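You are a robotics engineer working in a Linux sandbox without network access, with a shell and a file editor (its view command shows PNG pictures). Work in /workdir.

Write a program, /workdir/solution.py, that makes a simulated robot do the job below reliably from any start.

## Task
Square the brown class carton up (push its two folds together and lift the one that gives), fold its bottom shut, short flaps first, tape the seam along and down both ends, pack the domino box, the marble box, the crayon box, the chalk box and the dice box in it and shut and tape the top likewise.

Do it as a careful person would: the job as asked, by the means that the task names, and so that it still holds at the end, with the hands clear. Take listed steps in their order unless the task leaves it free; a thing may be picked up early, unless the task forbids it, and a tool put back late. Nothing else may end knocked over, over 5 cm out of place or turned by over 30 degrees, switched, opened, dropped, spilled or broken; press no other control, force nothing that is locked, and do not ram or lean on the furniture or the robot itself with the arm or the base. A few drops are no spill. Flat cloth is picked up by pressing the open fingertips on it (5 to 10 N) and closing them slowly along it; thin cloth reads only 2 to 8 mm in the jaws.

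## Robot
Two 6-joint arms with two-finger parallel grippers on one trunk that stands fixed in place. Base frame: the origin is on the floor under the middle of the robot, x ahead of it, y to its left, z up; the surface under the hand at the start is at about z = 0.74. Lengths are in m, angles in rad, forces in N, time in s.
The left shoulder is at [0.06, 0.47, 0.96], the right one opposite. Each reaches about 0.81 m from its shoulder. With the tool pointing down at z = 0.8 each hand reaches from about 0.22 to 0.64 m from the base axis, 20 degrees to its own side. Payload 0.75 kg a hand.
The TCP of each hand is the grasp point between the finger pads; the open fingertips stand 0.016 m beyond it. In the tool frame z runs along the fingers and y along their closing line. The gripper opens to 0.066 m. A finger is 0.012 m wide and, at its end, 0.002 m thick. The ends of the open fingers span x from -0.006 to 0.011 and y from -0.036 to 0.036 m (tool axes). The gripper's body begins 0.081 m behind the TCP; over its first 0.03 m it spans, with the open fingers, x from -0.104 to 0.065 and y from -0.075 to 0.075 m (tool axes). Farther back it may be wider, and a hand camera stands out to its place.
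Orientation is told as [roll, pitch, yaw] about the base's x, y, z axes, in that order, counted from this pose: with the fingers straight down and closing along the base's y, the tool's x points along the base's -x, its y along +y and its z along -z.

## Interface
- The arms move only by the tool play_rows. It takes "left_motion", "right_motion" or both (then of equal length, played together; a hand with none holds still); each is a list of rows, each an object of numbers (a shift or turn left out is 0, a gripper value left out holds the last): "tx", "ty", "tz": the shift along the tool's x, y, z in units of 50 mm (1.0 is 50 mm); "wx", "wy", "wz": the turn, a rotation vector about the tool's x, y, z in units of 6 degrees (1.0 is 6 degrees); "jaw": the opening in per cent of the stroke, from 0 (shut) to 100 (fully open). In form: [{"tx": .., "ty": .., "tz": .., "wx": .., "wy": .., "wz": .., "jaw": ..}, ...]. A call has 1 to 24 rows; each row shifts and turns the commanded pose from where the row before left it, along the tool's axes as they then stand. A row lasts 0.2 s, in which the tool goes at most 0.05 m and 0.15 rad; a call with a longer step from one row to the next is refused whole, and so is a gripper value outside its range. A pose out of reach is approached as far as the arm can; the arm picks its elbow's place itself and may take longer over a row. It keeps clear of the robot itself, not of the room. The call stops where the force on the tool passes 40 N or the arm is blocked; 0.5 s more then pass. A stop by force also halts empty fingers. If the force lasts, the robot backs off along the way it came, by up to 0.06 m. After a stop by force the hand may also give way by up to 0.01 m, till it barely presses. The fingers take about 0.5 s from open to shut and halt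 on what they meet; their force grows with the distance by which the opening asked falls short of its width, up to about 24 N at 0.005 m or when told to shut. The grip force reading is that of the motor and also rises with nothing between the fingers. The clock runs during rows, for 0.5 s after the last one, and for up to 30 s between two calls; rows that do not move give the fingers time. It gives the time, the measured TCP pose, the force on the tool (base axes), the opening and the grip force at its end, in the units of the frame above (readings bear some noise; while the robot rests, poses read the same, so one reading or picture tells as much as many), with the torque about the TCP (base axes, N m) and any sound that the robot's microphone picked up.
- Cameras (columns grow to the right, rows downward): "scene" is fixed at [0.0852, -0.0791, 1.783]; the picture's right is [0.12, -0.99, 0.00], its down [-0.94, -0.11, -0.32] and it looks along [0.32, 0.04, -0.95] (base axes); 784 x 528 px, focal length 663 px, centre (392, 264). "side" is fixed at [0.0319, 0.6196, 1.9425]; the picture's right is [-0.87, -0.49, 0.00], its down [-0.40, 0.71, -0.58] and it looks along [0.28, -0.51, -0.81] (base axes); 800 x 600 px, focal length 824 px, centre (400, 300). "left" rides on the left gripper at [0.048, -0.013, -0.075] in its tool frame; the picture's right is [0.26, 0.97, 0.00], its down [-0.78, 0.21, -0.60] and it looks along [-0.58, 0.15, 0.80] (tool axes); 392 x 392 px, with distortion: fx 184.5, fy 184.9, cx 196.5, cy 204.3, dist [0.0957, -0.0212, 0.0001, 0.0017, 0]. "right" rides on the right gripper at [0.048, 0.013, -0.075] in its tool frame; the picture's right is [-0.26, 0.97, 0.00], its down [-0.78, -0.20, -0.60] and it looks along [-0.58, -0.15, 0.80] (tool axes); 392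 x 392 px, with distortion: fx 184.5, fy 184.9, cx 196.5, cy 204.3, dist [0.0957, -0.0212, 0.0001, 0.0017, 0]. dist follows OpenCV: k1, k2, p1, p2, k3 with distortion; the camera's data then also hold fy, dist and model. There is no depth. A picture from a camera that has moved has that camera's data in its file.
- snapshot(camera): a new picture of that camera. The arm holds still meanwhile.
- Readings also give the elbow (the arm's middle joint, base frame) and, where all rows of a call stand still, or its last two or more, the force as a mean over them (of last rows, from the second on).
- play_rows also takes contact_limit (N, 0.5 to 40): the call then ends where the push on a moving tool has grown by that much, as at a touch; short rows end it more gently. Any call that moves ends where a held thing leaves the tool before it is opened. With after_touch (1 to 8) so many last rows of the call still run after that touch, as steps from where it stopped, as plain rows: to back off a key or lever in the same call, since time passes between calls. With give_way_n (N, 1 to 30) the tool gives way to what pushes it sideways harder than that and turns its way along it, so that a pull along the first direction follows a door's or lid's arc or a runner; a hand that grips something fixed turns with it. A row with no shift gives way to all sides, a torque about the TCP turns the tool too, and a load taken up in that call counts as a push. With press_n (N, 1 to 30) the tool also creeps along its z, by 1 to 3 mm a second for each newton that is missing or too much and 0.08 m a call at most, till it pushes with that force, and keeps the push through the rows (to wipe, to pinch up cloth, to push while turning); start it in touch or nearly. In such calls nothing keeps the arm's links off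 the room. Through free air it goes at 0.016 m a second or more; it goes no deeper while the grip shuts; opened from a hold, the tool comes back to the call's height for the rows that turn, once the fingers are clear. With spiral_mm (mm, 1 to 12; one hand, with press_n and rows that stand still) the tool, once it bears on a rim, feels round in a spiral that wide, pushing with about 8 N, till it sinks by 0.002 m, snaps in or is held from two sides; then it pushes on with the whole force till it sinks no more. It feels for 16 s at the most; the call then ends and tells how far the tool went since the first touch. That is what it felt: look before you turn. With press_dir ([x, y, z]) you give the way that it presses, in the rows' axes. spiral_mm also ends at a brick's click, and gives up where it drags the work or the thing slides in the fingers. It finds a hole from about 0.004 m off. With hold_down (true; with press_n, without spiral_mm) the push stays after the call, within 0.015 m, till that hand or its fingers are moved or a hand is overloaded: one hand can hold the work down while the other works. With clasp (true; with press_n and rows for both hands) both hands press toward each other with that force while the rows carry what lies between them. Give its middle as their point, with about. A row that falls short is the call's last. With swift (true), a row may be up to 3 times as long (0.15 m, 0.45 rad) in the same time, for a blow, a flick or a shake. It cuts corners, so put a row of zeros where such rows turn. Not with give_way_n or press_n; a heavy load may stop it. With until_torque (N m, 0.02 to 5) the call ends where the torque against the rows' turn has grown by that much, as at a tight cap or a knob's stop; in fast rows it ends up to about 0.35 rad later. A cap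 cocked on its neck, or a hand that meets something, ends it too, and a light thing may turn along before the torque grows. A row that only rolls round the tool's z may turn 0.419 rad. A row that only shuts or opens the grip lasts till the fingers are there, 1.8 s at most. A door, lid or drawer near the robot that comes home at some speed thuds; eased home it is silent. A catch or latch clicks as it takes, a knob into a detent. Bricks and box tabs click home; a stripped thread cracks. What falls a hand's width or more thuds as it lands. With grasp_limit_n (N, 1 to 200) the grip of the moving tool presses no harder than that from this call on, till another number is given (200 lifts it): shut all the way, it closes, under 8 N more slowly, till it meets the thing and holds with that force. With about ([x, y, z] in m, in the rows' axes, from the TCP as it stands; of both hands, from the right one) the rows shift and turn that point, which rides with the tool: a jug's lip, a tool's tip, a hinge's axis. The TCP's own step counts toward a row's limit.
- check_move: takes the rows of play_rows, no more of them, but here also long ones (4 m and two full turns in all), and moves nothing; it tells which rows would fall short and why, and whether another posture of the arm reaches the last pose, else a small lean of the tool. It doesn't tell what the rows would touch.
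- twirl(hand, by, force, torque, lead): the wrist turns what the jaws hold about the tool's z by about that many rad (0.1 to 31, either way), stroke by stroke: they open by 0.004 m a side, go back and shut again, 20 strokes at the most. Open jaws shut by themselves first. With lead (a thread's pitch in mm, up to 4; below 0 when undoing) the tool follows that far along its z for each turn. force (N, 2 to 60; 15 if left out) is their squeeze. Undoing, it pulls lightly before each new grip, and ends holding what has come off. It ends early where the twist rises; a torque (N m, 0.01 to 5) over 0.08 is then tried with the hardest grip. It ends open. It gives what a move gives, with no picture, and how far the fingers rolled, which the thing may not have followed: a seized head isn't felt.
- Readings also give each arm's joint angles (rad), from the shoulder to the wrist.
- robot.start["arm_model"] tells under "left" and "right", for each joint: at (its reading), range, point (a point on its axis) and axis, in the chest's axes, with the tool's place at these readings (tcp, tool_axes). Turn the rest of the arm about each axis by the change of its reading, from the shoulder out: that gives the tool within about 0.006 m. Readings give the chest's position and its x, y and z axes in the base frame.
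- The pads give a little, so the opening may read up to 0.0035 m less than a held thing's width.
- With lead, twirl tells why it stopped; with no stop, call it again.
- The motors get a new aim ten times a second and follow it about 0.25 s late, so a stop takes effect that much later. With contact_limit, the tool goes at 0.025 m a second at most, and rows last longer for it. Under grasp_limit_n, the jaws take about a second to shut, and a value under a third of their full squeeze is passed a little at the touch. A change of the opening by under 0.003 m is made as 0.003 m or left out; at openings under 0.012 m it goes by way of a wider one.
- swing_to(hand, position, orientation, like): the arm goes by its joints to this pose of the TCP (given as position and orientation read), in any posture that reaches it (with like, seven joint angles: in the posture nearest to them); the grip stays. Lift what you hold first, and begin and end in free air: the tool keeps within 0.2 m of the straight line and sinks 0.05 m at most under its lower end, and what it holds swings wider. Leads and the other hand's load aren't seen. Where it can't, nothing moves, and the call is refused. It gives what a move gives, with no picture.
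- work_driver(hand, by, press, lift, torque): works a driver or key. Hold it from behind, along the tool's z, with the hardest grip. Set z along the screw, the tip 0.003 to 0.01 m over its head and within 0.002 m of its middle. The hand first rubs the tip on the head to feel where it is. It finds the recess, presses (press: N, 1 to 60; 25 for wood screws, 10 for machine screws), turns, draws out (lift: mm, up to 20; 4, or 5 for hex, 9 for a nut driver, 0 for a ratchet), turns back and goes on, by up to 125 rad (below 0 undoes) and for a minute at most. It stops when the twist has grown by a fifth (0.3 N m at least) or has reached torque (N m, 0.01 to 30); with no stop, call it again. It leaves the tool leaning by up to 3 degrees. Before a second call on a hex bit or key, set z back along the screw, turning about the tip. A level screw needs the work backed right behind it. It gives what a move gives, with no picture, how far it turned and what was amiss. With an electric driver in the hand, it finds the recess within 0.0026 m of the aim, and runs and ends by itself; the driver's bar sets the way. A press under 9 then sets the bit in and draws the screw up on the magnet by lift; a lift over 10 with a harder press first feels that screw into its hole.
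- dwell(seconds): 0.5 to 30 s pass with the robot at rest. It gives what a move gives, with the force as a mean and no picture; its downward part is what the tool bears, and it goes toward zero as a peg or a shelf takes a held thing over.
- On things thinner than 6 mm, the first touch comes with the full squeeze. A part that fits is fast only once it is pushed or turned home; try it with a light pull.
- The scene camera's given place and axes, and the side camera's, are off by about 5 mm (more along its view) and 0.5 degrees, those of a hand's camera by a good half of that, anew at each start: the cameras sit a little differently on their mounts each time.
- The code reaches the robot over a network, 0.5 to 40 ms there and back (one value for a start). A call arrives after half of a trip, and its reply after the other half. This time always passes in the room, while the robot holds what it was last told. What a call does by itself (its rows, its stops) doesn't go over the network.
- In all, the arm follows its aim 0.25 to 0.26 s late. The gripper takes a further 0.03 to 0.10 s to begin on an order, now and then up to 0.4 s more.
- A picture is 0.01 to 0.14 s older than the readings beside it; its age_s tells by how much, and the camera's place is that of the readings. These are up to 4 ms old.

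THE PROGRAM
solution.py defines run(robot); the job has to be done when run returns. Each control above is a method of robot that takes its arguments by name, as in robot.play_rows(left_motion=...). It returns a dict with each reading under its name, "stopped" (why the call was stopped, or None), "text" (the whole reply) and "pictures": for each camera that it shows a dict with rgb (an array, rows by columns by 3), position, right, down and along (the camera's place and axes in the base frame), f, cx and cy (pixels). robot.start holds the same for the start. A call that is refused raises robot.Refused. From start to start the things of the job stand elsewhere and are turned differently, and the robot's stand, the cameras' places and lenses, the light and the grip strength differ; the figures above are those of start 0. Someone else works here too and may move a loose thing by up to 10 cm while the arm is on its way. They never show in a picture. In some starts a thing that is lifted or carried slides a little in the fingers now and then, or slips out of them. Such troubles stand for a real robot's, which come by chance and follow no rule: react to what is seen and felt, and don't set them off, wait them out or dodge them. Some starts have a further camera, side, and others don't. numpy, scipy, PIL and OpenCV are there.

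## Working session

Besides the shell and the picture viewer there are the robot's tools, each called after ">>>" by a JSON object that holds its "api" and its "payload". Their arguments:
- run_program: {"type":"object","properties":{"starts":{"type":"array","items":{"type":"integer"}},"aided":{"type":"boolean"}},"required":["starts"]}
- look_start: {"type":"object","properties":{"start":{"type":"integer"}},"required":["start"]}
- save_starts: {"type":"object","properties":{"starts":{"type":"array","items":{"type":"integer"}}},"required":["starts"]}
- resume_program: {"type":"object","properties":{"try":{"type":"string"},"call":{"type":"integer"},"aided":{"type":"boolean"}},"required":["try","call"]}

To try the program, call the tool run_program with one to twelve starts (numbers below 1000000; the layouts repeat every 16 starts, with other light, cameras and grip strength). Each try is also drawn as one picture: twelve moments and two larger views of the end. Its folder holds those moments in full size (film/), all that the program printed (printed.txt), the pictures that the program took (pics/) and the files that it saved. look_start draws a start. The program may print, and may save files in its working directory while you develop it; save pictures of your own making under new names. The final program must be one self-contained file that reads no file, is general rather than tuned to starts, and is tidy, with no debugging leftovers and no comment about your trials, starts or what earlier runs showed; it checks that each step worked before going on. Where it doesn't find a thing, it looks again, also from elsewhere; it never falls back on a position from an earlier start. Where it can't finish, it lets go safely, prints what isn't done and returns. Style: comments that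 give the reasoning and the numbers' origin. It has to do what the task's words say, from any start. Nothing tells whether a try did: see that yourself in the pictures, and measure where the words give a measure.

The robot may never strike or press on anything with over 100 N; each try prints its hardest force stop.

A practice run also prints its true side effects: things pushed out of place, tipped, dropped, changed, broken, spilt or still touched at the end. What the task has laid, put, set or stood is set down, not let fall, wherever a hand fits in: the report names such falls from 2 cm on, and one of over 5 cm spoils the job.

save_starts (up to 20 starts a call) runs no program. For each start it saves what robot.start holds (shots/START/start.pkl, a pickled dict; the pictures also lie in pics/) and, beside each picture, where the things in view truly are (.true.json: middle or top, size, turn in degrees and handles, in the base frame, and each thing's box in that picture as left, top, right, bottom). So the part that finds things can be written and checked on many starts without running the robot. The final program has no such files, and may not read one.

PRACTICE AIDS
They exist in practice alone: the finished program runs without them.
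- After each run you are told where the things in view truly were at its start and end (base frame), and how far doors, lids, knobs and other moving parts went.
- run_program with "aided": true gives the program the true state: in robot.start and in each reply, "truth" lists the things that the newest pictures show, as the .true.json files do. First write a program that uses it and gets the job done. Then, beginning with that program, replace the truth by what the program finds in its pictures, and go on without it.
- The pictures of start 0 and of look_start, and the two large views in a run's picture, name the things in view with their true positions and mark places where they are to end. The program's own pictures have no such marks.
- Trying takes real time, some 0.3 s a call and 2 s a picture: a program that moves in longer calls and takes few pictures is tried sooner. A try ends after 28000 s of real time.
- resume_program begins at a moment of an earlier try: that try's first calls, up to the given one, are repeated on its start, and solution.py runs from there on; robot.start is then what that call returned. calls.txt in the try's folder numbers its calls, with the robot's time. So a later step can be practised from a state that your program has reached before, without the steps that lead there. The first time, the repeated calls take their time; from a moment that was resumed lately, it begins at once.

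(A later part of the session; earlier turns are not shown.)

>>> {"api": "run_program", "payload": {"starts": [58,64,65,66,68,70,74,75,83,85]}}

```text
start 58: the program ran to its end; ended at 1958 s after 1081 calls; force stops 0; side effects: none; picture: runs/132_start58/film.png
truly, at the start (base frame, m): brown class carton middle [0.469, -0.203, 0.742], turned -63.0 degrees; domino box middle [0.53, 0.037, 0.767], turned -16.0 degrees; brown class carton inside top [0.43, -0.223, 0.828], turned -63.0 degrees; marble box middle [0.397, 0.056, 0.768], turned -23.0 degrees; crayon box middle [0.454, 0.216, 0.763], turned -21.0 degrees; chalk box middle [0.563, 0.132, 0.762], turned -14.0 degrees; dice box middle [0.428, 0.134, 0.765], turned -17.0 degrees; brown class carton left bottom flap middle [0.373, -0.212, 0.749], turned to 0.0 degrees (shut 90.0, open 0.0); brown class carton front bottom flap middle [0.386, -0.246, 0.742], turned to 0.0 degrees (shut 90.0, open 0.0); brown class carton left wall middle [0.454, -0.172, 0.749], turned to 2.0 degrees (shut 90.0, open 0.0); goods board middle [0.491, 0.114, 0.744], turned -109.0 degrees; brown class carton left top flap middle [0.534, -0.131, 0.749], turned to 0.0 degrees (shut 90.0, open 0.0); brown class carton back bottom flap middle [0.462, -0.397, 0.752], turned to 0.0 degrees (shut 90.0, open 0.0); brown class carton front top flap middle [0.553, -0.161, 0.742], turned to 0.0 degrees (shut 90.0, open 0.0); brown class carton back wall middle [0.546, -0.355, 0.752], turned to 178.0 degrees (shut 90.0, open 0.0); brown class carton right bottom flap middle [0.482, -0.427, 0.745], turned to -0.0 degrees (shut 90.0, open 0.0)
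truly, at the end (base frame, m): brown class carton middle [0.432, -0.099, 0.792], turned -45.0 degrees; domino box middle [0.43, -0.168, 0.765], turned 134.0 degrees; brown class carton inside top [0.37, -0.16, 0.748], turned -45.0 degrees; marble box middle [0.388, -0.242, 0.766], turned 135.0 degrees; crayon box middle [0.295, -0.15, 0.761], turned 134.0 degrees; chalk box middle [0.355, -0.088, 0.76], turned -46.0 degrees; dice box middle [0.302, -0.152, 0.791], turned -44.0 degrees; blue tape gun middle [0.478, -0.596, 0.769], turned 9.0 degrees
truly, parts that move: brown class carton left bottom flap turns from 90 (shut) to 0 (open) degrees: 0 at the start, -1.2 to 127 on the way, 89.7 at the end; brown class carton front bottom flap turns from 90 (shut) to 0 (open) degrees: 0 at the start, -27 to 90.3 on the way, 90 at the end; brown class carton left wall turns from 90 (shut) to 0 (open) degrees: 2 at the start, 2 to 135 on the way, 90 at the end; brown class carton left top flap turns from 90 (shut) to 0 (open) degrees: 0 at the start, -1.2 to 110.6 on the way, 89.9 at the end; brown class carton back bottom flap turns from 90 (shut) to 0 (open) degrees: 0 at the start, -28.3 to 90.3 on the way, 90 at the end; brown class carton front top flap turns from 90 (shut) to 0 (open) degrees: 0 at the start, -23.9 to 90.2 on the way, 90.2 at the end; brown class carton back wall turns from 90 (shut) to 0 (open) degrees: 178 at the start, 45 to 178 on the way, 90 at the end; brown class carton right bottom flap turns from 90 (shut) to 0 (open) degrees: -0 at the start, -5.9 to 117.8 on the way, 89.7 at the end

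start 64: the program ran to its end; ended at 2001 s after 1138 calls; force stops 0; side effects: none; picture: runs/132_start64/film.png
truly, at the start (base frame, m): brown class carton middle [0.387, -0.092, 0.742], turned -76.0 degrees; domino box middle [0.543, 0.148, 0.767], turned 0.0 degrees; brown class carton inside top [0.344, -0.103, 0.828], turned -76.0 degrees; marble box middle [0.41, 0.13, 0.768], turned -7.0 degrees; crayon box middle [0.422, 0.299, 0.763], turned -5.0 degrees; chalk box middle [0.549, 0.248, 0.762], turned 2.0 degrees; dice box middle [0.419, 0.213, 0.765], turned -1.0 degrees; brown class carton left bottom flap middle [0.292, -0.079, 0.749], turned to 0.0 degrees (shut 90.0, open 0.0); brown class carton front bottom flap middle [0.296, -0.114, 0.742], turned to 0.0 degrees (shut 90.0, open 0.0); brown class carton left wall middle [0.379, -0.058, 0.749], turned to 2.0 degrees (shut 90.0, open 0.0); brown class carton back bottom flap middle [0.337, -0.279, 0.752], turned to 0.0 degrees (shut 90.0, open 0.0); brown class carton left top flap middle [0.466, -0.036, 0.749], turned to 0.0 degrees (shut 90.0, open 0.0); brown class carton front top flap middle [0.479, -0.07, 0.742], turned to 0.0 degrees (shut 90.0, open 0.0); brown class carton back wall middle [0.428, -0.257, 0.752], turned to 178.0 degrees (shut 90.0, open 0.0); brown class carton back top flap middle [0.519, -0.234, 0.752], turned to 0.0 degrees (shut 90.0, open 0.0); goods board middle [0.485, 0.211, 0.744], turned -93.0 degrees
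truly, at the end (base frame, m): brown class carton middle [0.418, -0.098, 0.792], turned -46.0 degrees; domino box middle [0.414, -0.167, 0.765], turned 134.0 degrees; brown class carton inside top [0.356, -0.158, 0.748], turned -46.0 degrees; marble box middle [0.37, -0.234, 0.766], turned 134.0 degrees; crayon box middle [0.287, -0.15, 0.761], turned 135.0 degrees; chalk box middle [0.341, -0.085, 0.76], turned -46.0 degrees; dice box middle [0.291, -0.154, 0.791], turned 135.0 degrees; blue tape gun middle [0.466, -0.552, 0.769], turned 11.0 degrees
truly, parts that move: brown class carton left bottom flap turns from 90 (shut) to 0 (open) degrees: 0 at the start, -8.7 to 126.8 on the way, 89.7 at the end; brown class carton front bottom flap turns from 90 (shut) to 0 (open) degrees: 0 at the start, -27.5 to 90.3 on the way, 90 at the end; brown class carton left wall turns from 90 (shut) to 0 (open) degrees: 2 at the start, 2 to 135 on the way, 89.1 at the end; brown class carton back bottom flap turns from 90 (shut) to 0 (open) degrees: 0 at the start, -32.1 to 90.3 on the way, 90 at the end; brown class carton left top flap turns from 90 (shut) to 0 (open) degrees: 0 at the start, -1.4 to 107.5 on the way, 90 at the end; brown class carton front top flap turns from 90 (shut) to 0 (open) degrees: 0 at the start, -22.1 to 90.3 on the way, 90.3 at the end; brown class carton back wall turns from 90 (shut) to 0 (open) degrees: 178 at the start, 45 to 178 on the way, 90.9 at the end; brown class carton back top flap turns from 90 (shut) to 0 (open) degrees: 0 at the start, -31.1 to 90.3 on the way, 90.2 at the end

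start 65: the program ran to its end; ended at 2145 s after 1319 calls; force stops 0; side effects: none; picture: runs/132_start65/film.png
truly, at the start (base frame, m): domino box middle [0.64, 0.069, 0.767], turned -27.0 degrees; brown class carton inside top [0.426, -0.165, 0.828], turned -106.0 degrees; marble box middle [0.512, 0.112, 0.768], turned -34.0 degrees; crayon box middle [0.599, 0.259, 0.763], turned -32.0 degrees; chalk box middle [0.69, 0.156, 0.762], turned -25.0 degrees; dice box middle [0.558, 0.183, 0.765], turned -28.0 degrees; brown class carton front bottom flap middle [0.378, -0.152, 0.742], turned to 0.0 degrees (shut 90.0, open 0.0); brown class carton back bottom flap middle [0.331, -0.315, 0.752], turned to 0.0 degrees (shut 90.0, open 0.0); brown class carton back wall middle [0.422, -0.341, 0.752], turned to 178.0 degrees (shut 90.0, open 0.0); brown class carton left bottom flap middle [0.392, -0.119, 0.749], turned to 0.0 degrees (shut 90.0, open 0.0); brown class carton left wall middle [0.478, -0.144, 0.749], turned to 2.0 degrees (shut 90.0, open 0.0); brown class carton right bottom flap middle [0.325, -0.35, 0.745], turned to -0.0 degrees (shut 90.0, open 0.0); brown class carton right wall middle [0.412, -0.375, 0.745], turned to 2.0 degrees (shut 90.0, open 0.0); brown class carton front top flap middle [0.559, -0.203, 0.742], turned to 0.0 degrees (shut 90.0, open 0.0); brown class carton back top flap middle [0.512, -0.367, 0.752], turned to 0.0 degrees (shut 90.0, open 0.0); brown class carton left top flap middle [0.565, -0.169, 0.749], turned to 0.0 degrees (shut 90.0, open 0.0)
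truly, at the end (base frame, m): brown class carton middle [0.322, -0.253, 0.792], turned 135.0 degrees; domino box middle [0.321, -0.182, 0.765], turned -46.0 degrees; brown class carton inside top [0.383, -0.192, 0.748], turned 135.0 degrees; marble box middle [0.362, -0.111, 0.766], turned -46.0 degrees; crayon box middle [0.454, -0.198, 0.761], turned 133.0 degrees; chalk box middle [0.393, -0.257, 0.76], turned 134.0 degrees; dice box middle [0.447, -0.196, 0.791], turned 135.0 degrees
truly, parts that move: brown class carton front bottom flap turns from 90 (shut) to 0 (open) degrees: 0 at the start, -27.9 to 90.3 on the way, 90 at the end; brown class carton back bottom flap turns from 90 (shut) to 0 (open) degrees: 0 at the start, -28.7 to 90.3 on the way, 90 at the end; brown class carton back wall turns from 90 (shut) to 0 (open) degrees: 178 at the start, 45 to 178 on the way, 89.3 at the end; brown class carton left bottom flap turns from 90 (shut) to 0 (open) degrees: 0 at the start, -6.2 to 126.8 on the way, 89.7 at the end; brown class carton left wall turns from 90 (shut) to 0 (open) degrees: 2 at the start, 2 to 135 on the way, 91 at the end; brown class carton right bottom flap turns from 90 (shut) to 0 (open) degrees: -0 at the start, -2.4 to 118.9 on the way, 89.7 at the end; brown class carton right wall turns from 90 (shut) to 0 (open) degrees: 2 at the start, 2 to 135 on the way, 90.7 at the end; brown class carton front top flap turns from 90 (shut) to 0 (open) degrees: 0 at the start, -22.1 to 90 on the way, 48.4 at the end
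Trying to shut the top and tape one half of it: the end of the carton has got out of the gun's reach.
Trying to shut the top and tape one half of it: the gun has turned in the fingers.
Trying to shut the top and tape one half of it: the gun has turned in the fingers.
Trying to shut the top and tape one half of it: stopped in row 15 (right hand): the held thing left the tool; the commanded pose is now the measured one.
Trying to shut the top and tape one half of it: the roller does not meet the carton.
While coming away: stopped in row 10 (right hand): the held thing left the tool; the commanded pose is now the measured one.
Trying to shut the top and tape one half of it: the roller does not meet the carton.
While coming away: stopped in row 1 (right hand): the held thing left the tool; the commanded pose is now the measured one.
failed 13 Snag('given up')

start 66: the program ran to its end; ended at 2294 s after 1310 calls; force stops 1, the hardest at 42 N; side effects: none; picture: runs/132_start66/film.png
truly, at the start (base frame, m): brown class carton middle [0.398, -0.166, 0.742], turned -92.0 degrees; domino box middle [0.423, 0.085, 0.767], turned -89.0 degrees; brown class carton inside top [0.354, -0.165, 0.828], turned -92.0 degrees; marble box middle [0.402, 0.218, 0.768], turned -96.0 degrees; crayon box middle [0.572, 0.209, 0.763], turned -94.0 degrees; chalk box middle [0.523, 0.081, 0.762], turned -87.0 degrees; dice box middle [0.486, 0.21, 0.765], turned -90.0 degrees; brown class carton left bottom flap middle [0.309, -0.128, 0.749], turned to 0.0 degrees (shut 90.0, open 0.0); brown class carton left wall middle [0.399, -0.131, 0.749], turned to 2.0 degrees (shut 90.0, open 0.0); brown class carton front bottom flap middle [0.304, -0.163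, 0.742], turned to 0.0 degrees (shut 90.0, open 0.0); brown class carton left top flap middle [0.489, -0.134, 0.749], turned to 0.0 degrees (shut 90.0, open 0.0); goods board middle [0.485, 0.144, 0.744], turned 178.0 degrees; brown class carton front top flap middle [0.492, -0.17, 0.742], turned to 0.0 degrees (shut 90.0, open 0.0); brown class carton back bottom flap middle [0.298, -0.333, 0.752], turned to 0.0 degrees (shut 90.0, open 0.0); brown class carton back wall middle [0.392, -0.336, 0.752], turned to 178.0 degrees (shut 90.0, open 0.0); brown class carton right bottom flap middle [0.301, -0.368, 0.745], turned to -0.0 degrees (shut 90.0, open 0.0)
truly, at the end (base frame, m): brown class carton middle [0.424, -0.093, 0.792], turned -46.0 degrees; domino box middle [0.42, -0.155, 0.765], turned 130.0 degrees; brown class carton inside top [0.361, -0.153, 0.748], turned -46.0 degrees; marble box middle [0.38, -0.235, 0.766], turned 133.0 degrees; crayon box middle [0.293, -0.139, 0.761], turned -45.0 degrees; chalk box middle [0.345, -0.084, 0.76], turned -50.0 degrees; dice box middle [0.299, -0.148, 0.791], turned -45.0 degrees
truly, parts that move: brown class carton left bottom flap turns from 90 (shut) to 0 (open) degrees: 0 at the start, -4.2 to 125.7 on the way, 89.7 at the end; brown class carton left wall turns from 90 (shut) to 0 (open) degrees: 2 at the start, 2 to 135 on the way, 89.8 at the end; brown class carton front bottom flap turns from 90 (shut) to 0 (open) degrees: 0 at the start, -27.1 to 90.3 on the way, 90 at the end; brown class carton left top flap turns from 90 (shut) to 0 (open) degrees: 0 at the start, -1.6 to 107.7 on the way, 90 at the end; brown class carton front top flap turns from 90 (shut) to 0 (open) degrees: 0 at the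 start, -22.6 to 90.3 on the way, 90.3 at the end; brown class carton back bottom flap turns from 90 (shut) to 0 (open) degrees: 0 at the start, -29.3 to 90.3 on the way, 90 at the end; brown class carton back wall turns from 90 (shut) to 0 (open) degrees: 178 at the start, 45 to 178 on the way, 90.2 at the end; brown class carton right bottom flap turns from 90 (shut) to 0 (open) degrees: -0 at the start, -1 to 115.8 on the way, 89.7 at the end
Trying to pull the carton square: the carton is out of the left hand's reach.
Trying to shut the bottom and tape one half of it: stopped in row 1 (right hand): the force on the tool passed its limit at 42 N (the readings are from after the stop); the commanded pose is now the measured one.

start 68: the program ran to its end; ended at 1964 s after 1158 calls; force stops 0; side effects: none; picture: runs/132_start68/film.png
truly, at the start (base frame, m): brown class carton middle [0.433, -0.124, 0.742], turned -82.0 degrees; domino box middle [0.551, 0.311, 0.767], turned 123.0 degrees; brown class carton inside top [0.389, -0.131, 0.828], turned -82.0 degrees; marble box middle [0.641, 0.21, 0.768], turned 116.0 degrees; crayon box middle [0.493, 0.126, 0.763], turned 118.0 degrees; chalk box middle [0.465, 0.26, 0.762], turned 125.0 degrees; dice box middle [0.566, 0.171, 0.765], turned 122.0 degrees; brown class carton left bottom flap middle [0.339, -0.102, 0.749], turned to 0.0 degrees (shut 90.0, open 0.0); brown class carton front bottom flap middle [0.34, -0.137, 0.742], turned to 0.0 degrees (shut 90.0, open 0.0); brown class carton left wall middle [0.428, -0.089, 0.749], turned to 2.0 degrees (shut 90.0, open 0.0); brown class carton back bottom flap middle [0.364, -0.306, 0.752], turned to 0.0 degrees (shut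 90.0, open 0.0); brown class carton back wall middle [0.457, -0.292, 0.752], turned to 178.0 degrees (shut 90.0, open 0.0); brown class carton left top flap middle [0.517, -0.077, 0.749], turned to 0.0 degrees (shut 90.0, open 0.0); brown class carton front top flap middle [0.526, -0.111, 0.742], turned to 0.0 degrees (shut 90.0, open 0.0); brown class carton back top flap middle [0.55, -0.279, 0.752], turned to 0.0 degrees (shut 90.0, open 0.0)
truly, at the end (base frame, m): brown class carton middle [0.428, -0.102, 0.792], turned -47.0 degrees; domino box middle [0.429, -0.167, 0.765], turned -46.0 degrees; brown class carton inside top [0.365, -0.161, 0.748], turned -47.0 degrees; marble box middle [0.382, -0.24, 0.766], turned -45.0 degrees; crayon box middle [0.298, -0.155, 0.761], turned 134.0 degrees; chalk box middle [0.356, -0.091, 0.76], turned -47.0 degrees; dice box middle [0.305, -0.158, 0.791], turned 134.0 degrees
truly, parts that move: brown class carton left bottom flap turns from 90 (shut) to 0 (open) degrees: 0 at the start, -2.1 to 123.3 on the way, 89.7 at the end; brown class carton front bottom flap turns from 90 (shut) to 0 (open) degrees: 0 at the start, -24.7 to 90.3 on the way, 90 at the end; brown class carton left wall turns from 90 (shut) to 0 (open) degrees: 2 at the start, 2 to 135 on the way, 90.1 at the end; brown class carton back bottom flap turns from 90 (shut) to 0 (open) degrees: 0 at the start, -31.7 to 90.3 on the way, 90 at the end; brown class carton back wall turns from 90 (shut) to 0 (open) degrees: 178 at the start, 45 to 178 on the way, 89.9 at the end; brown class carton left top flap turns from 90 (shut) to 0 (open) degrees: 0 at the start, -2 to 107.7 on the way, 90 at the end; brown class carton front top flap turns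 from 90 (shut) to 0 (open) degrees: 0 at the start, -22 to 90.3 on the way, 90.3 at the end; brown class carton back top flap turns from 90 (shut) to 0 (open) degrees: 0 at the start, -31 to 90.3 on the way, 90 at the end

start 70: the program ran to its end; ended at 2259 s after 1338 calls; force stops 1, the hardest at 40 N; side effects: none; picture: runs/132_start70/film.png
truly, at the start (base frame, m): brown class carton middle [0.427, -0.073, 0.742], turned -87.0 degrees; domino box middle [0.507, 0.305, 0.767], turned 164.0 degrees; brown class carton inside top [0.382, -0.075, 0.828], turned -87.0 degrees; marble box middle [0.64, 0.286, 0.768], turned 157.0 degrees; crayon box middle [0.582, 0.126, 0.763], turned 159.0 degrees; chalk box middle [0.474, 0.211, 0.762], turned 166.0 degrees; dice box middle [0.609, 0.208, 0.765], turned 163.0 degrees; goods board middle [0.546, 0.228, 0.744], turned 71.0 degrees; brown class carton left bottom flap middle [0.335, -0.043, 0.749], turned to 0.0 degrees (shut 90.0, open 0.0); brown class carton front bottom flap middle [0.333, -0.078, 0.742], turned to 0.0 degrees (shut 90.0, open 0.0); brown class carton left wall middle [0.425, -0.038, 0.749], turned to 2.0 degrees (shut 90.0, open 0.0); brown class carton back bottom flap middle [0.342, -0.248, 0.752], turned to 0.0 degrees (shut 90.0, open 0.0); brown class carton left top flap middle [0.515, -0.034, 0.749], turned to 0.0 degrees (shut 90.0, open 0.0); brown class carton back wall middle [0.435, -0.243, 0.752], turned to 178.0 degrees (shut 90.0, open 0.0); brown class carton front top flap middle [0.521, -0.069, 0.742], turned to 0.0 degrees (shut 90.0, open 0.0); brown class carton back top flap middle [0.529, -0.238, 0.752], turned to 0.0 degrees (shut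 90.0, open 0.0)
truly, at the end (base frame, m): brown class carton middle [0.423, -0.093, 0.792], turned -45.0 degrees; domino box middle [0.417, -0.15, 0.765], turned 133.0 degrees; brown class carton inside top [0.361, -0.154, 0.748], turned -45.0 degrees; marble box middle [0.381, -0.233, 0.766], turned -48.0 degrees; crayon box middle [0.293, -0.151, 0.761], turned 136.0 degrees; chalk box middle [0.341, -0.08, 0.776], turned 133.0 degrees; dice box middle [0.301, -0.152, 0.791], turned 133.0 degrees
truly, parts that move: brown class carton left bottom flap turns from 90 (shut) to 0 (open) degrees: 0 at the start, -4.6 to 125.7 on the way, 89.7 at the end; brown class carton front bottom flap turns from 90 (shut) to 0 (open) degrees: 0 at the start, -25.6 to 90.3 on the way, 90 at the end; brown class carton left wall turns from 90 (shut) to 0 (open) degrees: 2 at the start, 2 to 135 on the way, 90.2 at the end; brown class carton back bottom flap turns from 90 (shut) to 0 (open) degrees: 0 at the start, -32.1 to 90.3 on the way, 90 at the end; brown class carton left top flap turns from 90 (shut) to 0 (open) degrees: 0 at the start, -1.4 to 107.7 on the way, 90 at the end; brown class carton back wall turns from 90 (shut) to 0 (open) degrees: 178 at the start, 45 to 178 on the way, 89.8 at the end; brown class carton front top flap turns from 90 (shut) to 0 (open) degrees: 0 at the start, -25.9 to 90.3 on the way, 90.3 at the end; brown class carton back top flap turns from 90 (shut) to 0 (open) degrees: 0 at the start, -28.8 to 90.3 on the way, 90 at the end
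Trying to tape the other half of the bottom: stopped in row 1 (right hand): the force on the tool passed its limit at 40 N (the readings are from after the stop); the commanded pose is now the measured one.
Trying to tape the other half of the bottom: stopped in row 7 (right hand): the held thing left the tool; the commanded pose is now the measured one.
Trying to tape the other half of the bottom: the gun has turned in the fingers.
Trying to tape the other half of the bottom: stopped in row 7 (right hand): the held thing left the tool; the commanded pose is now the measured one.
Trying to pack the marble box: stopped in row 8 (right hand): the held thing left the tool; the commanded pose is now the measured one.

start 74: the program ran to its end; ended at 2595 s after 1496 calls; force stops 0; side effects: none; picture: runs/132_start74/film.png
truly, at the start (base frame, m): brown class carton middle [0.469, -0.203, 0.742], turned -63.0 degrees; domino box middle [0.53, 0.037, 0.767], turned -16.0 degrees; brown class carton inside top [0.43, -0.223, 0.828], turned -63.0 degrees; marble box middle [0.397, 0.056, 0.768], turned -23.0 degrees; crayon box middle [0.454, 0.216, 0.763], turned -21.0 degrees; chalk box middle [0.563, 0.132, 0.762], turned -14.0 degrees; dice box middle [0.428, 0.134, 0.765], turned -17.0 degrees; brown class carton left bottom flap middle [0.373, -0.212, 0.749], turned to 0.0 degrees (shut 90.0, open 0.0); brown class carton front bottom flap middle [0.386, -0.246, 0.742], turned to 0.0 degrees (shut 90.0, open 0.0); brown class carton left wall middle [0.454, -0.172, 0.749], turned to 2.0 degrees (shut 90.0, open 0.0); brown class carton left top flap middle [0.534, -0.131, 0.749], turned to 0.0 degrees (shut 90.0, open 0.0); brown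 class carton front top flap middle [0.553, -0.161, 0.742], turned to 0.0 degrees (shut 90.0, open 0.0); brown class carton back bottom flap middle [0.462, -0.397, 0.752], turned to 0.0 degrees (shut 90.0, open 0.0); brown class carton back wall middle [0.546, -0.355, 0.752], turned to 178.0 degrees (shut 90.0, open 0.0); brown class carton right bottom flap middle [0.482, -0.427, 0.745], turned to -0.0 degrees (shut 90.0, open 0.0); brown class carton right wall middle [0.562, -0.387, 0.745], turned to 2.0 degrees (shut 90.0, open 0.0)
truly, at the end (base frame, m): brown class carton middle [0.436, -0.107, 0.792], turned -45.0 degrees; domino box middle [0.429, -0.169, 0.765], turned 129.0 degrees; brown class carton inside top [0.374, -0.167, 0.748], turned -45.0 degrees; marble box middle [0.386, -0.246, 0.766], turned 134.0 degrees; crayon box middle [0.299, -0.15, 0.761], turned 134.0 degrees; chalk box middle [0.353, -0.096, 0.76], turned -53.0 degrees; dice box middle [0.304, -0.155, 0.791], turned -45.0 degrees; blue tape gun middle [0.481, -0.604, 0.769], turned 9.0 degrees
truly, parts that move: brown class carton left bottom flap turns from 90 (shut) to 0 (open) degrees: 0 at the start, -9.9 to 127.4 on the way, 89.7 at the end; brown class carton front bottom flap turns from 90 (shut) to 0 (open) degrees: 0 at the start, -25.6 to 90.3 on the way, 90 at the end; brown class carton left wall turns from 90 (shut) to 0 (open) degrees: 2 at the start, 2 to 135 on the way, 91.5 at the end; brown class carton left top flap turns from 90 (shut) to 0 (open) degrees: 0 at the start, -1.4 to 108.9 on the way, 89.9 at the end; brown class carton front top flap turns from 90 (shut) to 0 (open) degrees: 0 at the start, -23.6 to 90.3 on the way, 90.2 at the end; brown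 class carton back bottom flap turns from 90 (shut) to 0 (open) degrees: 0 at the start, -27 to 90.3 on the way, 90 at the end; brown class carton back wall turns from 90 (shut) to 0 (open) degrees: 178 at the start, 45 to 178 on the way, 88.5 at the end; brown class carton right bottom flap turns from 90 (shut) to 0 (open) degrees: -0 at the start, -0.2 to 118.9 on the way, 89.7 at the end
Trying to tape the other half of the bottom: stopped in row 11 (right hand): the held thing left the tool; the commanded pose is now the measured one.
Trying to tape the other half of the bottom: stopped in row 19 (right hand): the held thing left the tool; the commanded pose is now the measured one.
Trying to tape the other half of the bottom: stopped in row 24 (right hand): the held thing left the tool; the commanded pose is now the measured one.
Trying to shut the top and tape one half of it: stopped in row 8 (right hand): the held thing left the tool; the commanded pose is now the measured one.

start 75: the program ran to its end; ended at 2079 s after 1242 calls; force stops 0; side effects: none; picture: runs/132_start75/film.png
truly, at the start (base frame, m): brown class carton middle [0.43, -0.121, 0.742], turned -102.0 degrees; domino box middle [0.586, 0.092, 0.767], turned -6.0 degrees; brown class carton inside top [0.386, -0.111, 0.828], turned -102.0 degrees; marble box middle [0.452, 0.086, 0.768], turned -13.0 degrees; crayon box middle [0.479, 0.254, 0.763], turned -11.0 degrees; chalk box middle [0.601, 0.191, 0.762], turned -4.0 degrees; dice box middle [0.468, 0.168, 0.765], turned -7.0 degrees; brown class carton front bottom flap middle [0.338, -0.101, 0.742], turned to 0.0 degrees (shut 90.0, open 0.0); brown class carton left bottom flap middle [0.35,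 -0.067, 0.749], turned to 0.0 degrees (shut 90.0, open 0.0); brown class carton back bottom flap middle [0.302, -0.267, 0.752], turned to 0.0 degrees (shut 90.0, open 0.0); brown class carton left wall middle [0.437, -0.087, 0.749], turned to 2.0 degrees (shut 90.0, open 0.0); brown class carton back wall middle [0.394, -0.287, 0.752], turned to 178.0 degrees (shut 90.0, open 0.0); brown class carton right bottom flap middle [0.298, -0.302, 0.745], turned to -0.0 degrees (shut 90.0, open 0.0); goods board middle [0.534, 0.16, 0.744], turned -99.0 degrees; brown class carton right wall middle [0.386, -0.321, 0.745], turned to 2.0 degrees (shut 90.0, open 0.0); brown class carton left top flap middle [0.525, -0.106, 0.749], turned to 0.0 degrees (shut 90.0, open 0.0)
truly, at the end (base frame, m): brown class carton middle [0.422, -0.102, 0.792], turned -47.0 degrees; domino box middle [0.421, -0.171, 0.765], turned 132.0 degrees; brown class carton inside top [0.359, -0.162, 0.748], turned -47.0 degrees; marble box middle [0.373, -0.24, 0.766], turned 135.0 degrees; crayon box middle [0.282, -0.149, 0.761], turned 133.0 degrees; chalk box middle [0.348, -0.093, 0.76], turned -45.0 degrees; dice box middle [0.297, -0.154, 0.791], turned -47.0 degrees
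truly, parts that move: brown class carton front bottom flap turns from 90 (shut) to 0 (open) degrees: 0 at the start, -27.4 to 90.3 on the way, 90 at the end; brown class carton left bottom flap turns from 90 (shut) to 0 (open) degrees: 0 at the start, -1.8 to 125.9 on the way, 89.7 at the end; brown class carton back bottom flap turns from 90 (shut) to 0 (open) degrees: 0 at the start, -30.5 to 90.3 on the way, 90 at the end; brown class carton left wall turns from 90 (shut) to 0 (open) degrees: 2 at the start, 2 to 135 on the way, 90.6 at the end; brown class carton back wall turns from 90 (shut) to 0 (open) degrees: 178 at the start, 45 to 178 on the way, 89.4 at the end; brown class carton right bottom flap turns from 90 (shut) to 0 (open) degrees: -0 at the start, -2.9 to 117.4 on the way, 89.7 at the end; brown class carton right wall turns from 90 (shut) to 0 (open) degrees: 2 at the start, 2 to 135 on the way, 90.6 at the end; brown class carton left top flap turns from 90 (shut) to 0 (open) degrees: 0 at the start, -1.3 to 110.9 on the way, 90 at the end
Trying to shut the top and tape one half of it: the end of the carton has got out of the gun's reach.

start 83: the program ran to its end; ended at 2128 s after 1294 calls; force stops 0; side effects: none; picture: runs/132_start83/film.png
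truly, at the start (base frame, m): brown class carton middle [0.429, -0.06, 0.742], turned -119.0 degrees; domino box middle [0.53, 0.341, 0.767], turned 161.0 degrees; brown class carton inside top [0.39, -0.038, 0.828], turned -119.0 degrees; marble box middle [0.662, 0.316, 0.768], turned 154.0 degrees; crayon box middle [0.597, 0.159, 0.763], turned 156.0 degrees; chalk box middle [0.493, 0.248, 0.762], turned 163.0 degrees; dice box middle [0.627, 0.239, 0.765], turned 160.0 degrees; brown class carton front bottom flap middle [0.347, -0.014, 0.742], turned to 0.0 degrees (shut 90.0, open 0.0); brown class carton left bottom flap middle [0.367, 0.014, 0.749], turned to 0.0 degrees (shut 90.0, open 0.0); brown class carton left wall middle [0.446, -0.03, 0.749], turned to 2.0 degrees (shut 90.0, open 0.0); brown class carton back bottom flap middle [0.263, -0.162, 0.752], turned to 0.0 degrees (shut 90.0, open 0.0); brown class carton back wall middle [0.345, -0.208, 0.752], turned to 178.0 degrees (shut 90.0, open 0.0); brown class carton left top flap middle [0.524, -0.074, 0.749], turned to 0.0 degrees (shut 90.0, open 0.0); brown class carton front top flap middle [0.51, -0.106, 0.742], turned to 0.0 degrees (shut 90.0, open 0.0); brown class carton back top flap middle [0.427, -0.254, 0.752], turned to 0.0 degrees (shut 90.0, open 0.0); goods board middle [0.565, 0.262, 0.744], turned 68.0 degrees
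truly, at the end (base frame, m): brown class carton middle [0.421, -0.1, 0.792], turned -46.0 degrees; domino box middle [0.416, -0.167, 0.765], turned 134.0 degrees; brown class carton inside top [0.359, -0.161, 0.748], turned -46.0 degrees; marble box middle [0.371, -0.242, 0.766], turned -49.0 degrees; crayon box middle [0.287, -0.154, 0.761], turned 134.0 degrees; chalk box middle [0.346, -0.091, 0.76], turned 133.0 degrees; dice box middle [0.295, -0.155, 0.791], turned 134.0 degrees
truly, parts that move: brown class carton front bottom flap turns from 90 (shut) to 0 (open) degrees: 0 at the start, -26 to 90.3 on the way, 90 at the end; brown class carton left bottom flap turns from 90 (shut) to 0 (open) degrees: 0 at the start, -8.6 to 125.8 on the way, 89.7 at the end; brown class carton left wall turns from 90 (shut) to 0 (open) degrees: 2 at the start, 2 to 135 on the way, 91.1 at the end; brown class carton back bottom flap turns from 90 (shut) to 0 (open) degrees: 0 at the start, -30.2 to 90.3 on the way, 90 at the end; brown class carton back wall turns from 90 (shut) to 0 (open) degrees: 178 at the start, 45 to 178 on the way, 88.9 at the end; brown class carton left top flap turns from 90 (shut) to 0 (open) degrees: 0 at the start, -0.4 to 109.4 on the way, 89.9 at the end; brown class carton front top flap turns from 90 (shut) to 0 (open) degrees: 0 at the start, -27.1 to 90.3 on the way, 90.2 at the end; brown class carton back top flap turns from 90 (shut) to 0 (open) degrees: 0 at the start, -28.1 to 90.3 on the way, 90 at the end
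Trying to square the carton up: the carton rises without opening.
Trying to square the carton up: the fingers have slipped off the fold.

start 85: the program ran to its end; ended at 2603 s after 1566 calls; force stops 0; side effects: none; picture: runs/132_start85/film.png
truly, at the start (base frame, m): domino box middle [0.436, 0.147, 0.767], turned -155.0 degrees; brown class carton inside top [0.327, -0.27, 0.828], turned -68.0 degrees; marble box middle [0.549, 0.22, 0.768], turned -162.0 degrees; crayon box middle [0.61, 0.061, 0.763], turned -160.0 degrees; chalk box middle [0.473, 0.054, 0.762], turned -153.0 degrees; dice box middle [0.576, 0.14, 0.765], turned -156.0 degrees; brown class carton back wall middle [0.432, -0.411, 0.752], turned to 178.0 degrees (shut 90.0, open 0.0); brown class carton left wall middle [0.355, -0.221, 0.749], turned to 2.0 degrees (shut 90.0, open 0.0); brown class carton back bottom flap middle [0.345, -0.446, 0.752], turned to 0.0 degrees (shut 90.0, open 0.0); brown class carton front bottom flap middle [0.281, -0.289, 0.742], turned to 0.0 degrees (shut 90.0, open 0.0); brown class carton left bottom flap middle [0.272, -0.255, 0.749], turned to 0.0 degrees (shut 90.0, open 0.0); brown class carton back top flap middle [0.519, -0.375, 0.752], turned to 0.0 degrees (shut 90.0, open 0.0); brown class carton front top flap middle [0.455, -0.218, 0.742], turned to 0.0 degrees (shut 90.0, open 0.0); brown class carton left top flap middle [0.438, -0.187, 0.749], turned to 0.0 degrees (shut 90.0, open 0.0); brown class carton right bottom flap middle [0.362, -0.477, 0.745], turned to -0.0 degrees (shut 90.0, open 0.0); blue tape gun middle [0.489, -0.669, 0.769], turned 13.0 degrees
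truly, at the end (base frame, m): brown class carton middle [0.431, -0.111, 0.792], turned -51.0 degrees; domino box middle [0.42, -0.174, 0.765], turned 125.0 degrees; brown class carton inside top [0.364, -0.166, 0.748], turned -51.0 degrees; marble box middle [0.368, -0.248, 0.766], turned -51.0 degrees; crayon box middle [0.296, -0.147, 0.761], turned 129.0 degrees; chalk box middle [0.354, -0.093, 0.76], turned 122.0 degrees; dice box middle [0.303, -0.147, 0.791], turned 131.0 degrees
truly, parts that move: brown class carton back wall turns from 90 (shut) to 0 (open) degrees: 178 at the start, 45 to 178 on the way, 89 at the end; brown class carton left wall turns from 90 (shut) to 0 (open) degrees: 2 at the start, 2 to 135 on the way, 91 at the end; brown class carton back bottom flap turns from 90 (shut) to 0 (open) degrees: 0 at the start, -30.4 to 90.3 on the way, 90 at the end; brown class carton front bottom flap turns from 90 (shut) to 0 (open) degrees: 0 at the start, -27.3 to 90.3 on the way, 90 at the end; brown class carton left bottom flap turns from 90 (shut) to 0 (open) degrees: 0 at the start, -8.9 to 126.2 on the way, 89.7 at the end; brown class carton back top flap turns from 90 (shut) to 0 (open) degrees: 0 at the start, -27.4 to 90.3 on the way, 90.3 at the end; brown class carton front top flap turns from 90 (shut) to 0 (open) degrees: 0 at the start, -29.9 to 90.3 on the way, 90.3 at the end; brown class carton left top flap turns from 90 (shut) to 0 (open) degrees: 0 at the start, -0.8 to 109 on the way, 90 at the end
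Trying to tape the other half of the bottom: stopped in row 4 (right hand): the held thing left the tool; the commanded pose is now the measured one.
Trying to pack the chalk box: stopped in row 8 (right hand): the held thing left the tool; the commanded pose is now the measured one.
Trying to pack the chalk box: stopped in row 8 (left hand): the held thing left the tool; the commanded pose is now the measured one.
Trying to pack the chalk box: stopped in row 8 (left hand): the held thing left the tool; the commanded pose is now the measured one.
```

```bash
cd /workdir; awk '/#### step 13/{p=1} p' runs/132_start65/log.txt | grep -v "    ~\|== " | cut -c1-200 | head -70
```

```text
823 #### step 13 shut the top and tape one half of it t=1421
823 gun Gun(handle=array([ 0.475, -0.594,  0.769]), yaw=np.float64(18.0), side=1) 0.863 0.866
823 bench C(0.370,-0.162 y-47.0 c90 L0 R0 N0 F0) 0.025
823 room 0.020 0.004
841 fit C(0.368,-0.163 y-46.1 c90 L74 R69 N-10 F-13) 0.805 0.018
841 bench C(0.370,-0.162 y-47.0 c90 L0 R0 N0 F0) 0.025
841 room 0.021 0.017
883 fit C(0.376,-0.164 y-40.0 c90 L90 R90 N-10 F90) 0.812 0.017
909 fit C(0.386,-0.161 y-36.2 c90 L90 R90 N90 F90) 0.893 0.004
909 SNAG shut the top and tape one half of it the end of the carton has got out of the gun's reach tape_half:2114
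917 fit C(0.386,-0.161 y-36.2 c90 L90 R90 N50 F50) 0.951 0.011
917 gun Gun(handle=array([ 0.475, -0.594,  0.769]), yaw=np.float64(17.625), side=1) 0.852 0.872
917 taped [0.409 0.432 0.441 0.455 0.624 0.534 0.627 0.5   0.438 0.431 0.418 0.418] [0.41  0.393 0.389 0.4   0.403 0.396 0.393 0.397 0.394 0.392 0.403 0.394]
917 bench C(0.370,-0.162 y-47.0 c90 L0 R0 N0 F0) 0.025
917 room -0.055 0.012
917 stroke 0.029 K([-1.  1.] p62 g20 c-1) K([ 1. -1.] p62 g0 c-1) C(0.370,-0.162 y-47.0 c90 L90 R90 N50 F50)
922    carry -0.008 0.008 3.159 0.545 [-0.004  0.    -0.001] [-0.002 -0.001  0.002]
923    carry -0.000 0.007 2.746 -0.680 [-0.     0.     0.001] [-0.     0.001  0.003]
924    carry 0.006 0.002 11.596 -2.989 [ 0.001 -0.003  0.001] [-0.002  0.007  0.005]
925    carry 0.006 0.002 6.106 -5.471 [ 0.    -0.     0.001] [-0.003  0.009  0.005]
926    carry 0.007 0.001 5.164 -6.323 [-0.     0.001  0.001] [-0.003  0.012  0.004]
927    carry 0.008 0.001 6.169 -6.858 [0.001 0.002 0.   ] [-0.004  0.013  0.001]
928    carry 0.008 0.000 4.681 -8.227 [0.001 0.002 0.002] [-0.004  0.015  0.   ]
929    carry 0.008 0.000 2.249 -7.002 [0.002 0.002 0.004] [-0.003  0.015  0.   ]
930    carry 0.008 -0.000 3.591 -8.155 [0.002 0.003 0.003] [-0.005  0.016 -0.001]
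931    carry 0.001 0.005 -2.992 -2.145 [-0.001  0.002  0.006] [ 0.001  0.006 -0.002]
935 fit C(0.367,-0.166 y-46.8 c90 L90 R90 N50 F50) 0.949 0.008
951 gun Gun(handle=array([ 0.472, -0.593,  0.769]), yaw=np.float64(17.25), side=1) 0.941 0.610
956 gun Gun(handle=array([ 0.478, -0.592,  0.769]), yaw=np.float64(18.0), side=1) 0.934 0.944
972    top -0.018 [-0.018  0.015 -0.012] ['snap'] False [-1.7 -3.1  9.6]
973    top -0.019 [-0.019  0.017 -0.013] [] False [-1.9  4.2  9. ]
974    top -0.023 [-0.023  0.019 -0.014] [] False [-1.9  9.9  7.9]
975    top 0.011 [ 0.011  0.009 -0.023] [] True [-0.5  1.3  0.1]
975 SNAG shut the top and tape one half of it the gun has turned in the fingers draw:1366 < tape_half:2117
996 fit C(0.382,-0.181 y-44.9 c90 L90 R90 N50 F50) 0.951 0.008
996 gun Gun(handle=array([ 0.478, -0.588,  0.769]), yaw=np.float64(17.625), side=1) 0.871 0.871
996 taped [0.408 0.425 0.431 0.435 0.579 0.524 0.479 0.577 0.43  0.439 0.428 0.413] [0.399 0.399 0.396 0.396 0.391 0.4   0.393 0.405 0.402 0.388 0.396 0.4  ]
996 bench C(0.370,-0.162 y-47.0 c90 L0 R0 N0 F0) 0.025
996 room -0.003 0.012
996 stroke 0.029 K([-1.  1.] p62 g20 c-1) K([ 1. -1.] p62 g0 c-1) C(0.370,-0.162 y-47.0 c90 L90 R90 N50 F50)
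1000    carry -0.008 0.007 2.599 -0.099 [-0.001 -0.002  0.003] [-0.002 -0.002 -0.001]
1001    carry -0.001 0.005 3.683 -2.679 [-0.    -0.001  0.001] [-0.003  0.001 -0.   ]
1002    carry 0.005 0.003 6.101 -2.960 [-0.001 -0.004  0.003] [-0.002  0.004  0.001]
1003    carry 0.007 0.000 10.786 -4.735 [-0.    -0.007  0.003] [-0.002  0.007  0.002]
1004    carry 0.007 0.000 0.997 -5.599 [-0.003 -0.004  0.004] [-0.004  0.01   0.002]
1005    carry 0.007 0.000 -1.911 -3.950 [-0.001 -0.004  0.007] [-0.002  0.01   0.002]
1006    carry 0.007 0.000 -1.990 -4.307 [ 0.001 -0.005  0.007] [-0.001  0.009  0.003]
1007    carry 0.008 0.000 -1.498 -4.000 [ 0.003 -0.005  0.006] [-0.001  0.008  0.002]
1008    carry 0.008 0.000 -1.774 -4.390 [ 0.003 -0.005  0.002] [0.    0.008 0.001]
1009    carry 0.008 0.000 -1.616 -4.107 [ 0.002 -0.004  0.001] [-0.001  0.009  0.001]
1010    carry 0.001 0.006 -3.862 -1.071 [ 0.002  0.001 -0.007] [-0.     0.002 -0.001]
1014 fit C(0.368,-0.162 y-46.4 c90 L90 R90 N50 F50) 0.950 0.009
1028 gun Gun(handle=array([ 0.476, -0.588,  0.769]), yaw=np.float64(17.25), side=1) 0.944 0.638
1033 gun Gun(handle=array([ 0.479, -0.588,  0.769]), yaw=np.float64(17.625), side=1) 0.914 0.912
1045    top -0.013 [-0.013  0.013  0.01 ] [] True [0.  2.5 3.3]
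1045 SNAG shut the top and tape one half of it the gun has turned in the fingers draw:1366 < tape_half:2117
1066 fit C(0.384,-0.180 y-45.5 c90 L90 R90 N50 F50) 0.938 0.010
1066 gun Gun(handle=array([ 0.476, -0.588,  0.769]), yaw=np.float64(17.25), side=1) 0.880 0.871
1066 taped [0.409 0.421 0.422 0.437 0.747 0.55  0.654 0.569 0.425 0.43  0.428 0.415] [0.393 0.394 0.399 0.404 0.401 0.402 0.398 0.401 0.402 0.408 0.393 0.39 ]
1066 bench C(0.370,-0.162 y-47.0 c90 L0 R0 N0 F0) 0.025
1066 room -0.001 0.012
1066 stroke 0.029 K([-1.  1.] p62 g20 c-1) K([ 1. -1.] p62 g0 c-1) C(0.370,-0.162 y-47.0 c90 L90 R90 N50 F50)
1071    carry -0.008 0.007 2.686 -0.145 [-0.002 -0.001 -0.002] [-0.    -0.001  0.001]
1072    carry -0.001 0.007 2.375 -0.370 [ 0.001 -0.     0.   ] [ 0.    -0.     0.001]
1073    carry 0.006 0.002 11.314 -3.795 [ 0.    -0.004  0.002] [-0.002  0.006  0.001]
1074    carry 0.006 0.002 3.056 -4.900 [-0.001 -0.     0.004] [-0.005  0.009  0.002]
1075    carry 0.007 0.001 -1.787 -5.295 [-0.002 -0.     0.007] [-0.005  0.012  0.003]
1076    carry 0.008 0.000 -2.320 -3.437 [ 0.001 -0.002  0.009] [-0.001  0.011  0.002]
1077    carry 0.008 0.000 -1.400 -4.501 [ 0.003 -0.003  0.007] [-0.     0.01   0.002]
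1078    carry 0.008 0.000 -0.965 -3.255 [ 0.003 -0.002  0.002] [-0.001  0.011  0.001]
```

```bash
cd /workdir; cat src/35_tape.py
```

```text
# ---------------------------------------------------------------- taping
class Miss(Snag):
    """The roller is not on the face that it was sent to."""


@dataclass
class Face:
    """A face of the carton that takes tape, in the carton's (u, n, z). The tilt is one at which the roller alone
    touches it. The tape takes from about 5 N on: the soft arm has to be sent in by the squeeze for that, and then
    reads the push. Under that load it gives way across the seam by the drift, and along it by the sink."""
    origin: np.ndarray
    along: np.ndarray
    out: np.ndarray
    tilt: float
    squeeze: float
    push: float
    drift: float
    sink: float

    def place(self, along, side, off):
        return self.origin + along * self.along + side * Y + (ROLLER_RADIUS + off) * self.out


TOP = Face(np.zeros(3), X, Z, tilt=66, squeeze=0.024, push=9, drift=0.006, sink=0)
END = Face(LENGTH / 2 * X, Z, X, tilt=158, squeeze=0.023, push=11.5, drift=-0.002, sink=0.009)
RIP_EVERY = 0.02       # the reel is heard each time that this much tape has been laid on the seam


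def gun_room(carton, face, along):
    return reach('right', [holding(gun_pose(carton, face.place(along, 0, 0.03), min(face.tilt, 135)))])


def has_gun(arms):
    """The handle is 22 mm across where it is held, and 28 mm the other way."""
    return 0.017 < arms.width('right') < 0.0275


class Taper:
    """Rolls tape onto the seam. The roller is 0.2 m from the fingers and so up to 0.02 m from where it is read,
    while the tape takes only within 0.013 m of the seam. So it goes by ear: the reel rips only while tape is laid.
    The roller is never steered under load, for 2 N across it turn the gun in the fingers."""

    def __init__(self, arms, carton):
        self.arms, self.carton = arms, carton
        self.top, self.handle = replace(TOP), arms.width('right')
        self.place, self.tilt = np.array([0.07, 0, 0.1]), self.top.tilt       # where the roller is sent
        self.side = 0.011        # how far beside the seam the roller reads when it is on it
        self.level = 0.005       # and how high it reads when it is on the top
        self.ripped_at = np.inf  # where along the top the reel was last heard
        self.sag = np.zeros(3)
        arms.travel({'right': holding(gun_pose(carton, self.place, self.tilt))})
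        self.move([(np.array([0.07, 0, 0.075]), self.tilt)])
        self.sag = Z * (self.place - self.read())[2]

    def read(self):
        return (held(self.arms.pose('right'))[0] - self.carton.at(0)) @ turn(Z, self.carton.yaw)

    def move(self, stations, step=0.012):
        """Send the roller on straight lines through these (place, tilt)."""
        poses = []
        for place, tilt in stations:
            for part in np.linspace(0, 1, 2 + int(abs(tilt - self.tilt) / 8))[1:]:
                spot = self.place + part * (place - self.place)
                # Near the table the reel limits the tilt. So may the arm's reach, which is at its end beyond the carton.
                most = min(self.tilt + part * (tilt - self.tilt), np.interp(self.carton.at(*spot)[2] - TABLE, (0.068, 0.1), (144, 158)))
                choice = (holding(gun_pose(self.carton, spot, most - less)) for less in range(0, 41, 2))
                poses.append(roomiest(choice, lambda pose, floor: reach('right', [pose]), 'move the gun', 0.03 if tilt > 90 else 0.005, -np.inf))
            self.place, self.tilt = place, tilt
        self.arms.follow({'right': poses}, step=step)
        if not has_gun(self.arms):
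            raise Snag('the gun has slipped in the fingers')

    def fly(self, *stations, step=0.02):
        """Through free air by these (u, z, tilt), reckoned from the top as it was felt."""
        self.move([(np.array([u, self.side, z + self.level]) + self.sag, tilt) for u, z, tilt in stations], step)

    def rips(self):
        count, self.arms.sounds = self.arms.sounds.count('rip'), []
        if count:
            self.ripped_at = self.read()[0]
        return count

    def force(self, direction):
        return self.arms.force('right') @ turn(Z, self.carton.yaw) @ direction

    def pried(self):
        """From 7 N or so on, the gun levers the fingers apart, and would next turn in them."""
        return self.arms.width('right') > self.handle + 0.001

    def press_on(self, face, along, side, hover=0.015):
        """Returns how far beside `side` the roller has come to bear."""
        goal = face.place(along + face.sink, side - face.drift, hover) + self.level * Z
        self.move([(goal + self.sag, face.tilt)], step=0.02)
        self.handle = self.arms.width('right')
        for done in range(14):
            if (self.read() - face.place(along, side, 0)) @ face.out < -0.024:
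                break       # it has missed the face, or the gun has turned in the fingers
            error = goal - self.read()
            lack = face.squeeze - (self.read() + self.sag - self.place) @ face.out
            free, lack = lack > 0.7 * face.squeeze, min(lack, 0.002 * (face.push - self.force(face.out)))
            if lack < 0.003 or self.pried():
                beside = self.read()[1] - side
                face.drift += 0.6 * beside
                if face is self.top:
                    self.level = self.read()[2] - ROLLER_RADIUS
                return beside
            # It gets over the seam while it is still free. Along the seam it is put right only once: friction holds
            # the arm still at first, and further corrections would all come out together under the load.
            inward = min(lack, 0.014) if done > 2 or abs(error[1]) < 0.004 or not free else 0
            steer = 0.7 * free * error[1] * Y + (done == 0) * (error @ face.along) * face.along
            self.move([(self.place + steer - inward * face.out, face.tilt)])
        raise Miss('the roller does not meet the carton')

    def press_true(self, face, along, side, hover=0.015):
        if abs(self.press_on(face, along, side, hover)) > 0.005:
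            self.lift(face)
            self.press_on(face, along, side, hover)

    def lift(self, face):
        self.move([(self.place + (face.squeeze + 0.02) * face.out, face.tilt)])

    def roll(self, face, end, step):
        """Roll toward `end`. Yields where the roller is after each step, and whether it has run off an edge."""
        forth, track = np.sign(end - self.read() @ face.along) * face.along, [self.read()] * 2
        while (end * face.along - track[-1]) @ forth > 0:
            if (self.place - self.sag - track[-1]) @ forth > 0.05:
                raise Snag('the roller is caught')
            self.move([(self.place + step * forth, face.tilt)])
            track.append(self.read())
            yield track[-1] @ face.along, (track[-3] - track[-1]) @ face.out > 0.007

    def find_seam(self, near):
        """Dab the top in a row across the seam; the seam is in the middle of the dabs that take. The reel rips only
        on a new spot, so the row is staggered."""
        sides, taken = {}, []
        for index in sorted(range(-5, 6), key=abs):
            if not taken or index - 1 in taken or index + 1 in taken:
                self.rips()
                spot = max(np.clip(near, 0.0, 0.02) + np.array([-0.008, 0.04]), key=lambda spot: abs(spot + 0.008 - self.ripped_at))
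                self.press_on(self.top, spot, self.side + 0.008 * index)
                sides[index] = self.read()[1]
                if self.rips():
                    taken.append(index)
                note('   dab', spot, index, self.read(), index in taken)
                self.lift(self.top)
        if not taken:
            raise Snag('the tape does not take on the seam')
        self.side = np.mean([sides.get(end + step, sides[end]) for end, out in ((min(taken), -1), (max(taken), 1)) for step in (0, out)])

    def draw(self, start):
        """Lay tape on the top from `start` to the right edge. Where the reel falls silent the roller has left
        the seam: that is found anew, and the gap is done again."""
        for _ in range(4):
            self.press_true(self.top, start, self.side)
            self.ripped_at = start = self.read()[0]
            probe(self, 'top')
            whole = True
            for at, off_edge in self.roll(self.top, 0.17, 0.009):
                note('   top', at, self.read(), self.arms.sounds, off_edge, self.arms.force('right'))
                if off_edge and at < LENGTH / 2 - 0.02:
                    raise Snag('the gun has turned in the fingers')
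                if off_edge:
                    break
                self.rips()
                # There is more way between two rips while the gun leans into the stroke, and at the edge.
                whole = at - self.ripped_at < (2.6 if at > 0.09 or at - start < 0.05 else 1.8) * RIP_EVERY
                if not whole:
                    break
                if 0.085 < at < 0.095: probe(self, 'topend')
            self.lift(self.top)
            if whole:
                return
            start = max(start, self.ripped_at - 0.015)
            self.find_seam(start)
        raise Snag('the roller keeps leaving the seam')

    def roll_down(self, face, start, stop, side):
        """One stroke down the end; returns how often the reel was heard."""
        self.rips()
        self.press_true(face, start, side, 0.025)
        count = self.rips()
        note('   bite', face.squeeze, face.drift, self.read(), count, self.arms.force('right') @ turn(Z, self.carton.yaw), self.arms.width('right') * 10)
        probe(self, 'bite')
        for at, _ in self.roll(face, self.level + stop, 0.006):
            count += self.rips()
            note('   end', at, self.read(), count, self.arms.force('right') @ turn(Z, self.carton.yaw), self.arms.width('right') * 10)
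            if self.force(Z) > 2.5:       # on the wall, the gun's weight is read
                raise Miss('the roller rides on the edge')
            # The push falls off as the arm sinks, and is made up.
            if self.force(X) < 6 and not self.pried():
                self.place = self.place - 0.0015 * face.out
        probe(self, 'foot')
        return count

    def end(self, start, stop):
        """Tape the upper half of the right end from the edge downward; the lower half takes the other side's tape.
        A stroke that takes rips three times or so; until one does, they are tried harder and to either side."""
        heard = 0
        for aside, harder in (0, 0), (0.011, 1), (-0.008, 1), (0.003, 2):
            face, count = replace(END, squeeze=END.squeeze + 0.003 * harder, push=END.push + harder), 0
            self.fly((0.17, 0.05, 95))
            try:
                count = self.roll_down(face, start, stop, self.side + aside)
            except Miss:
                note('   missed', self.read())
                start -= 0.006
            self.lift(face)
            self.fly((0.175, -0.015, 112), step=0.004)      # near full stretch, the shoulder lifts the gun only slowly
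            heard += count
            if count >= 3 or count == 2 < heard:
                return
```

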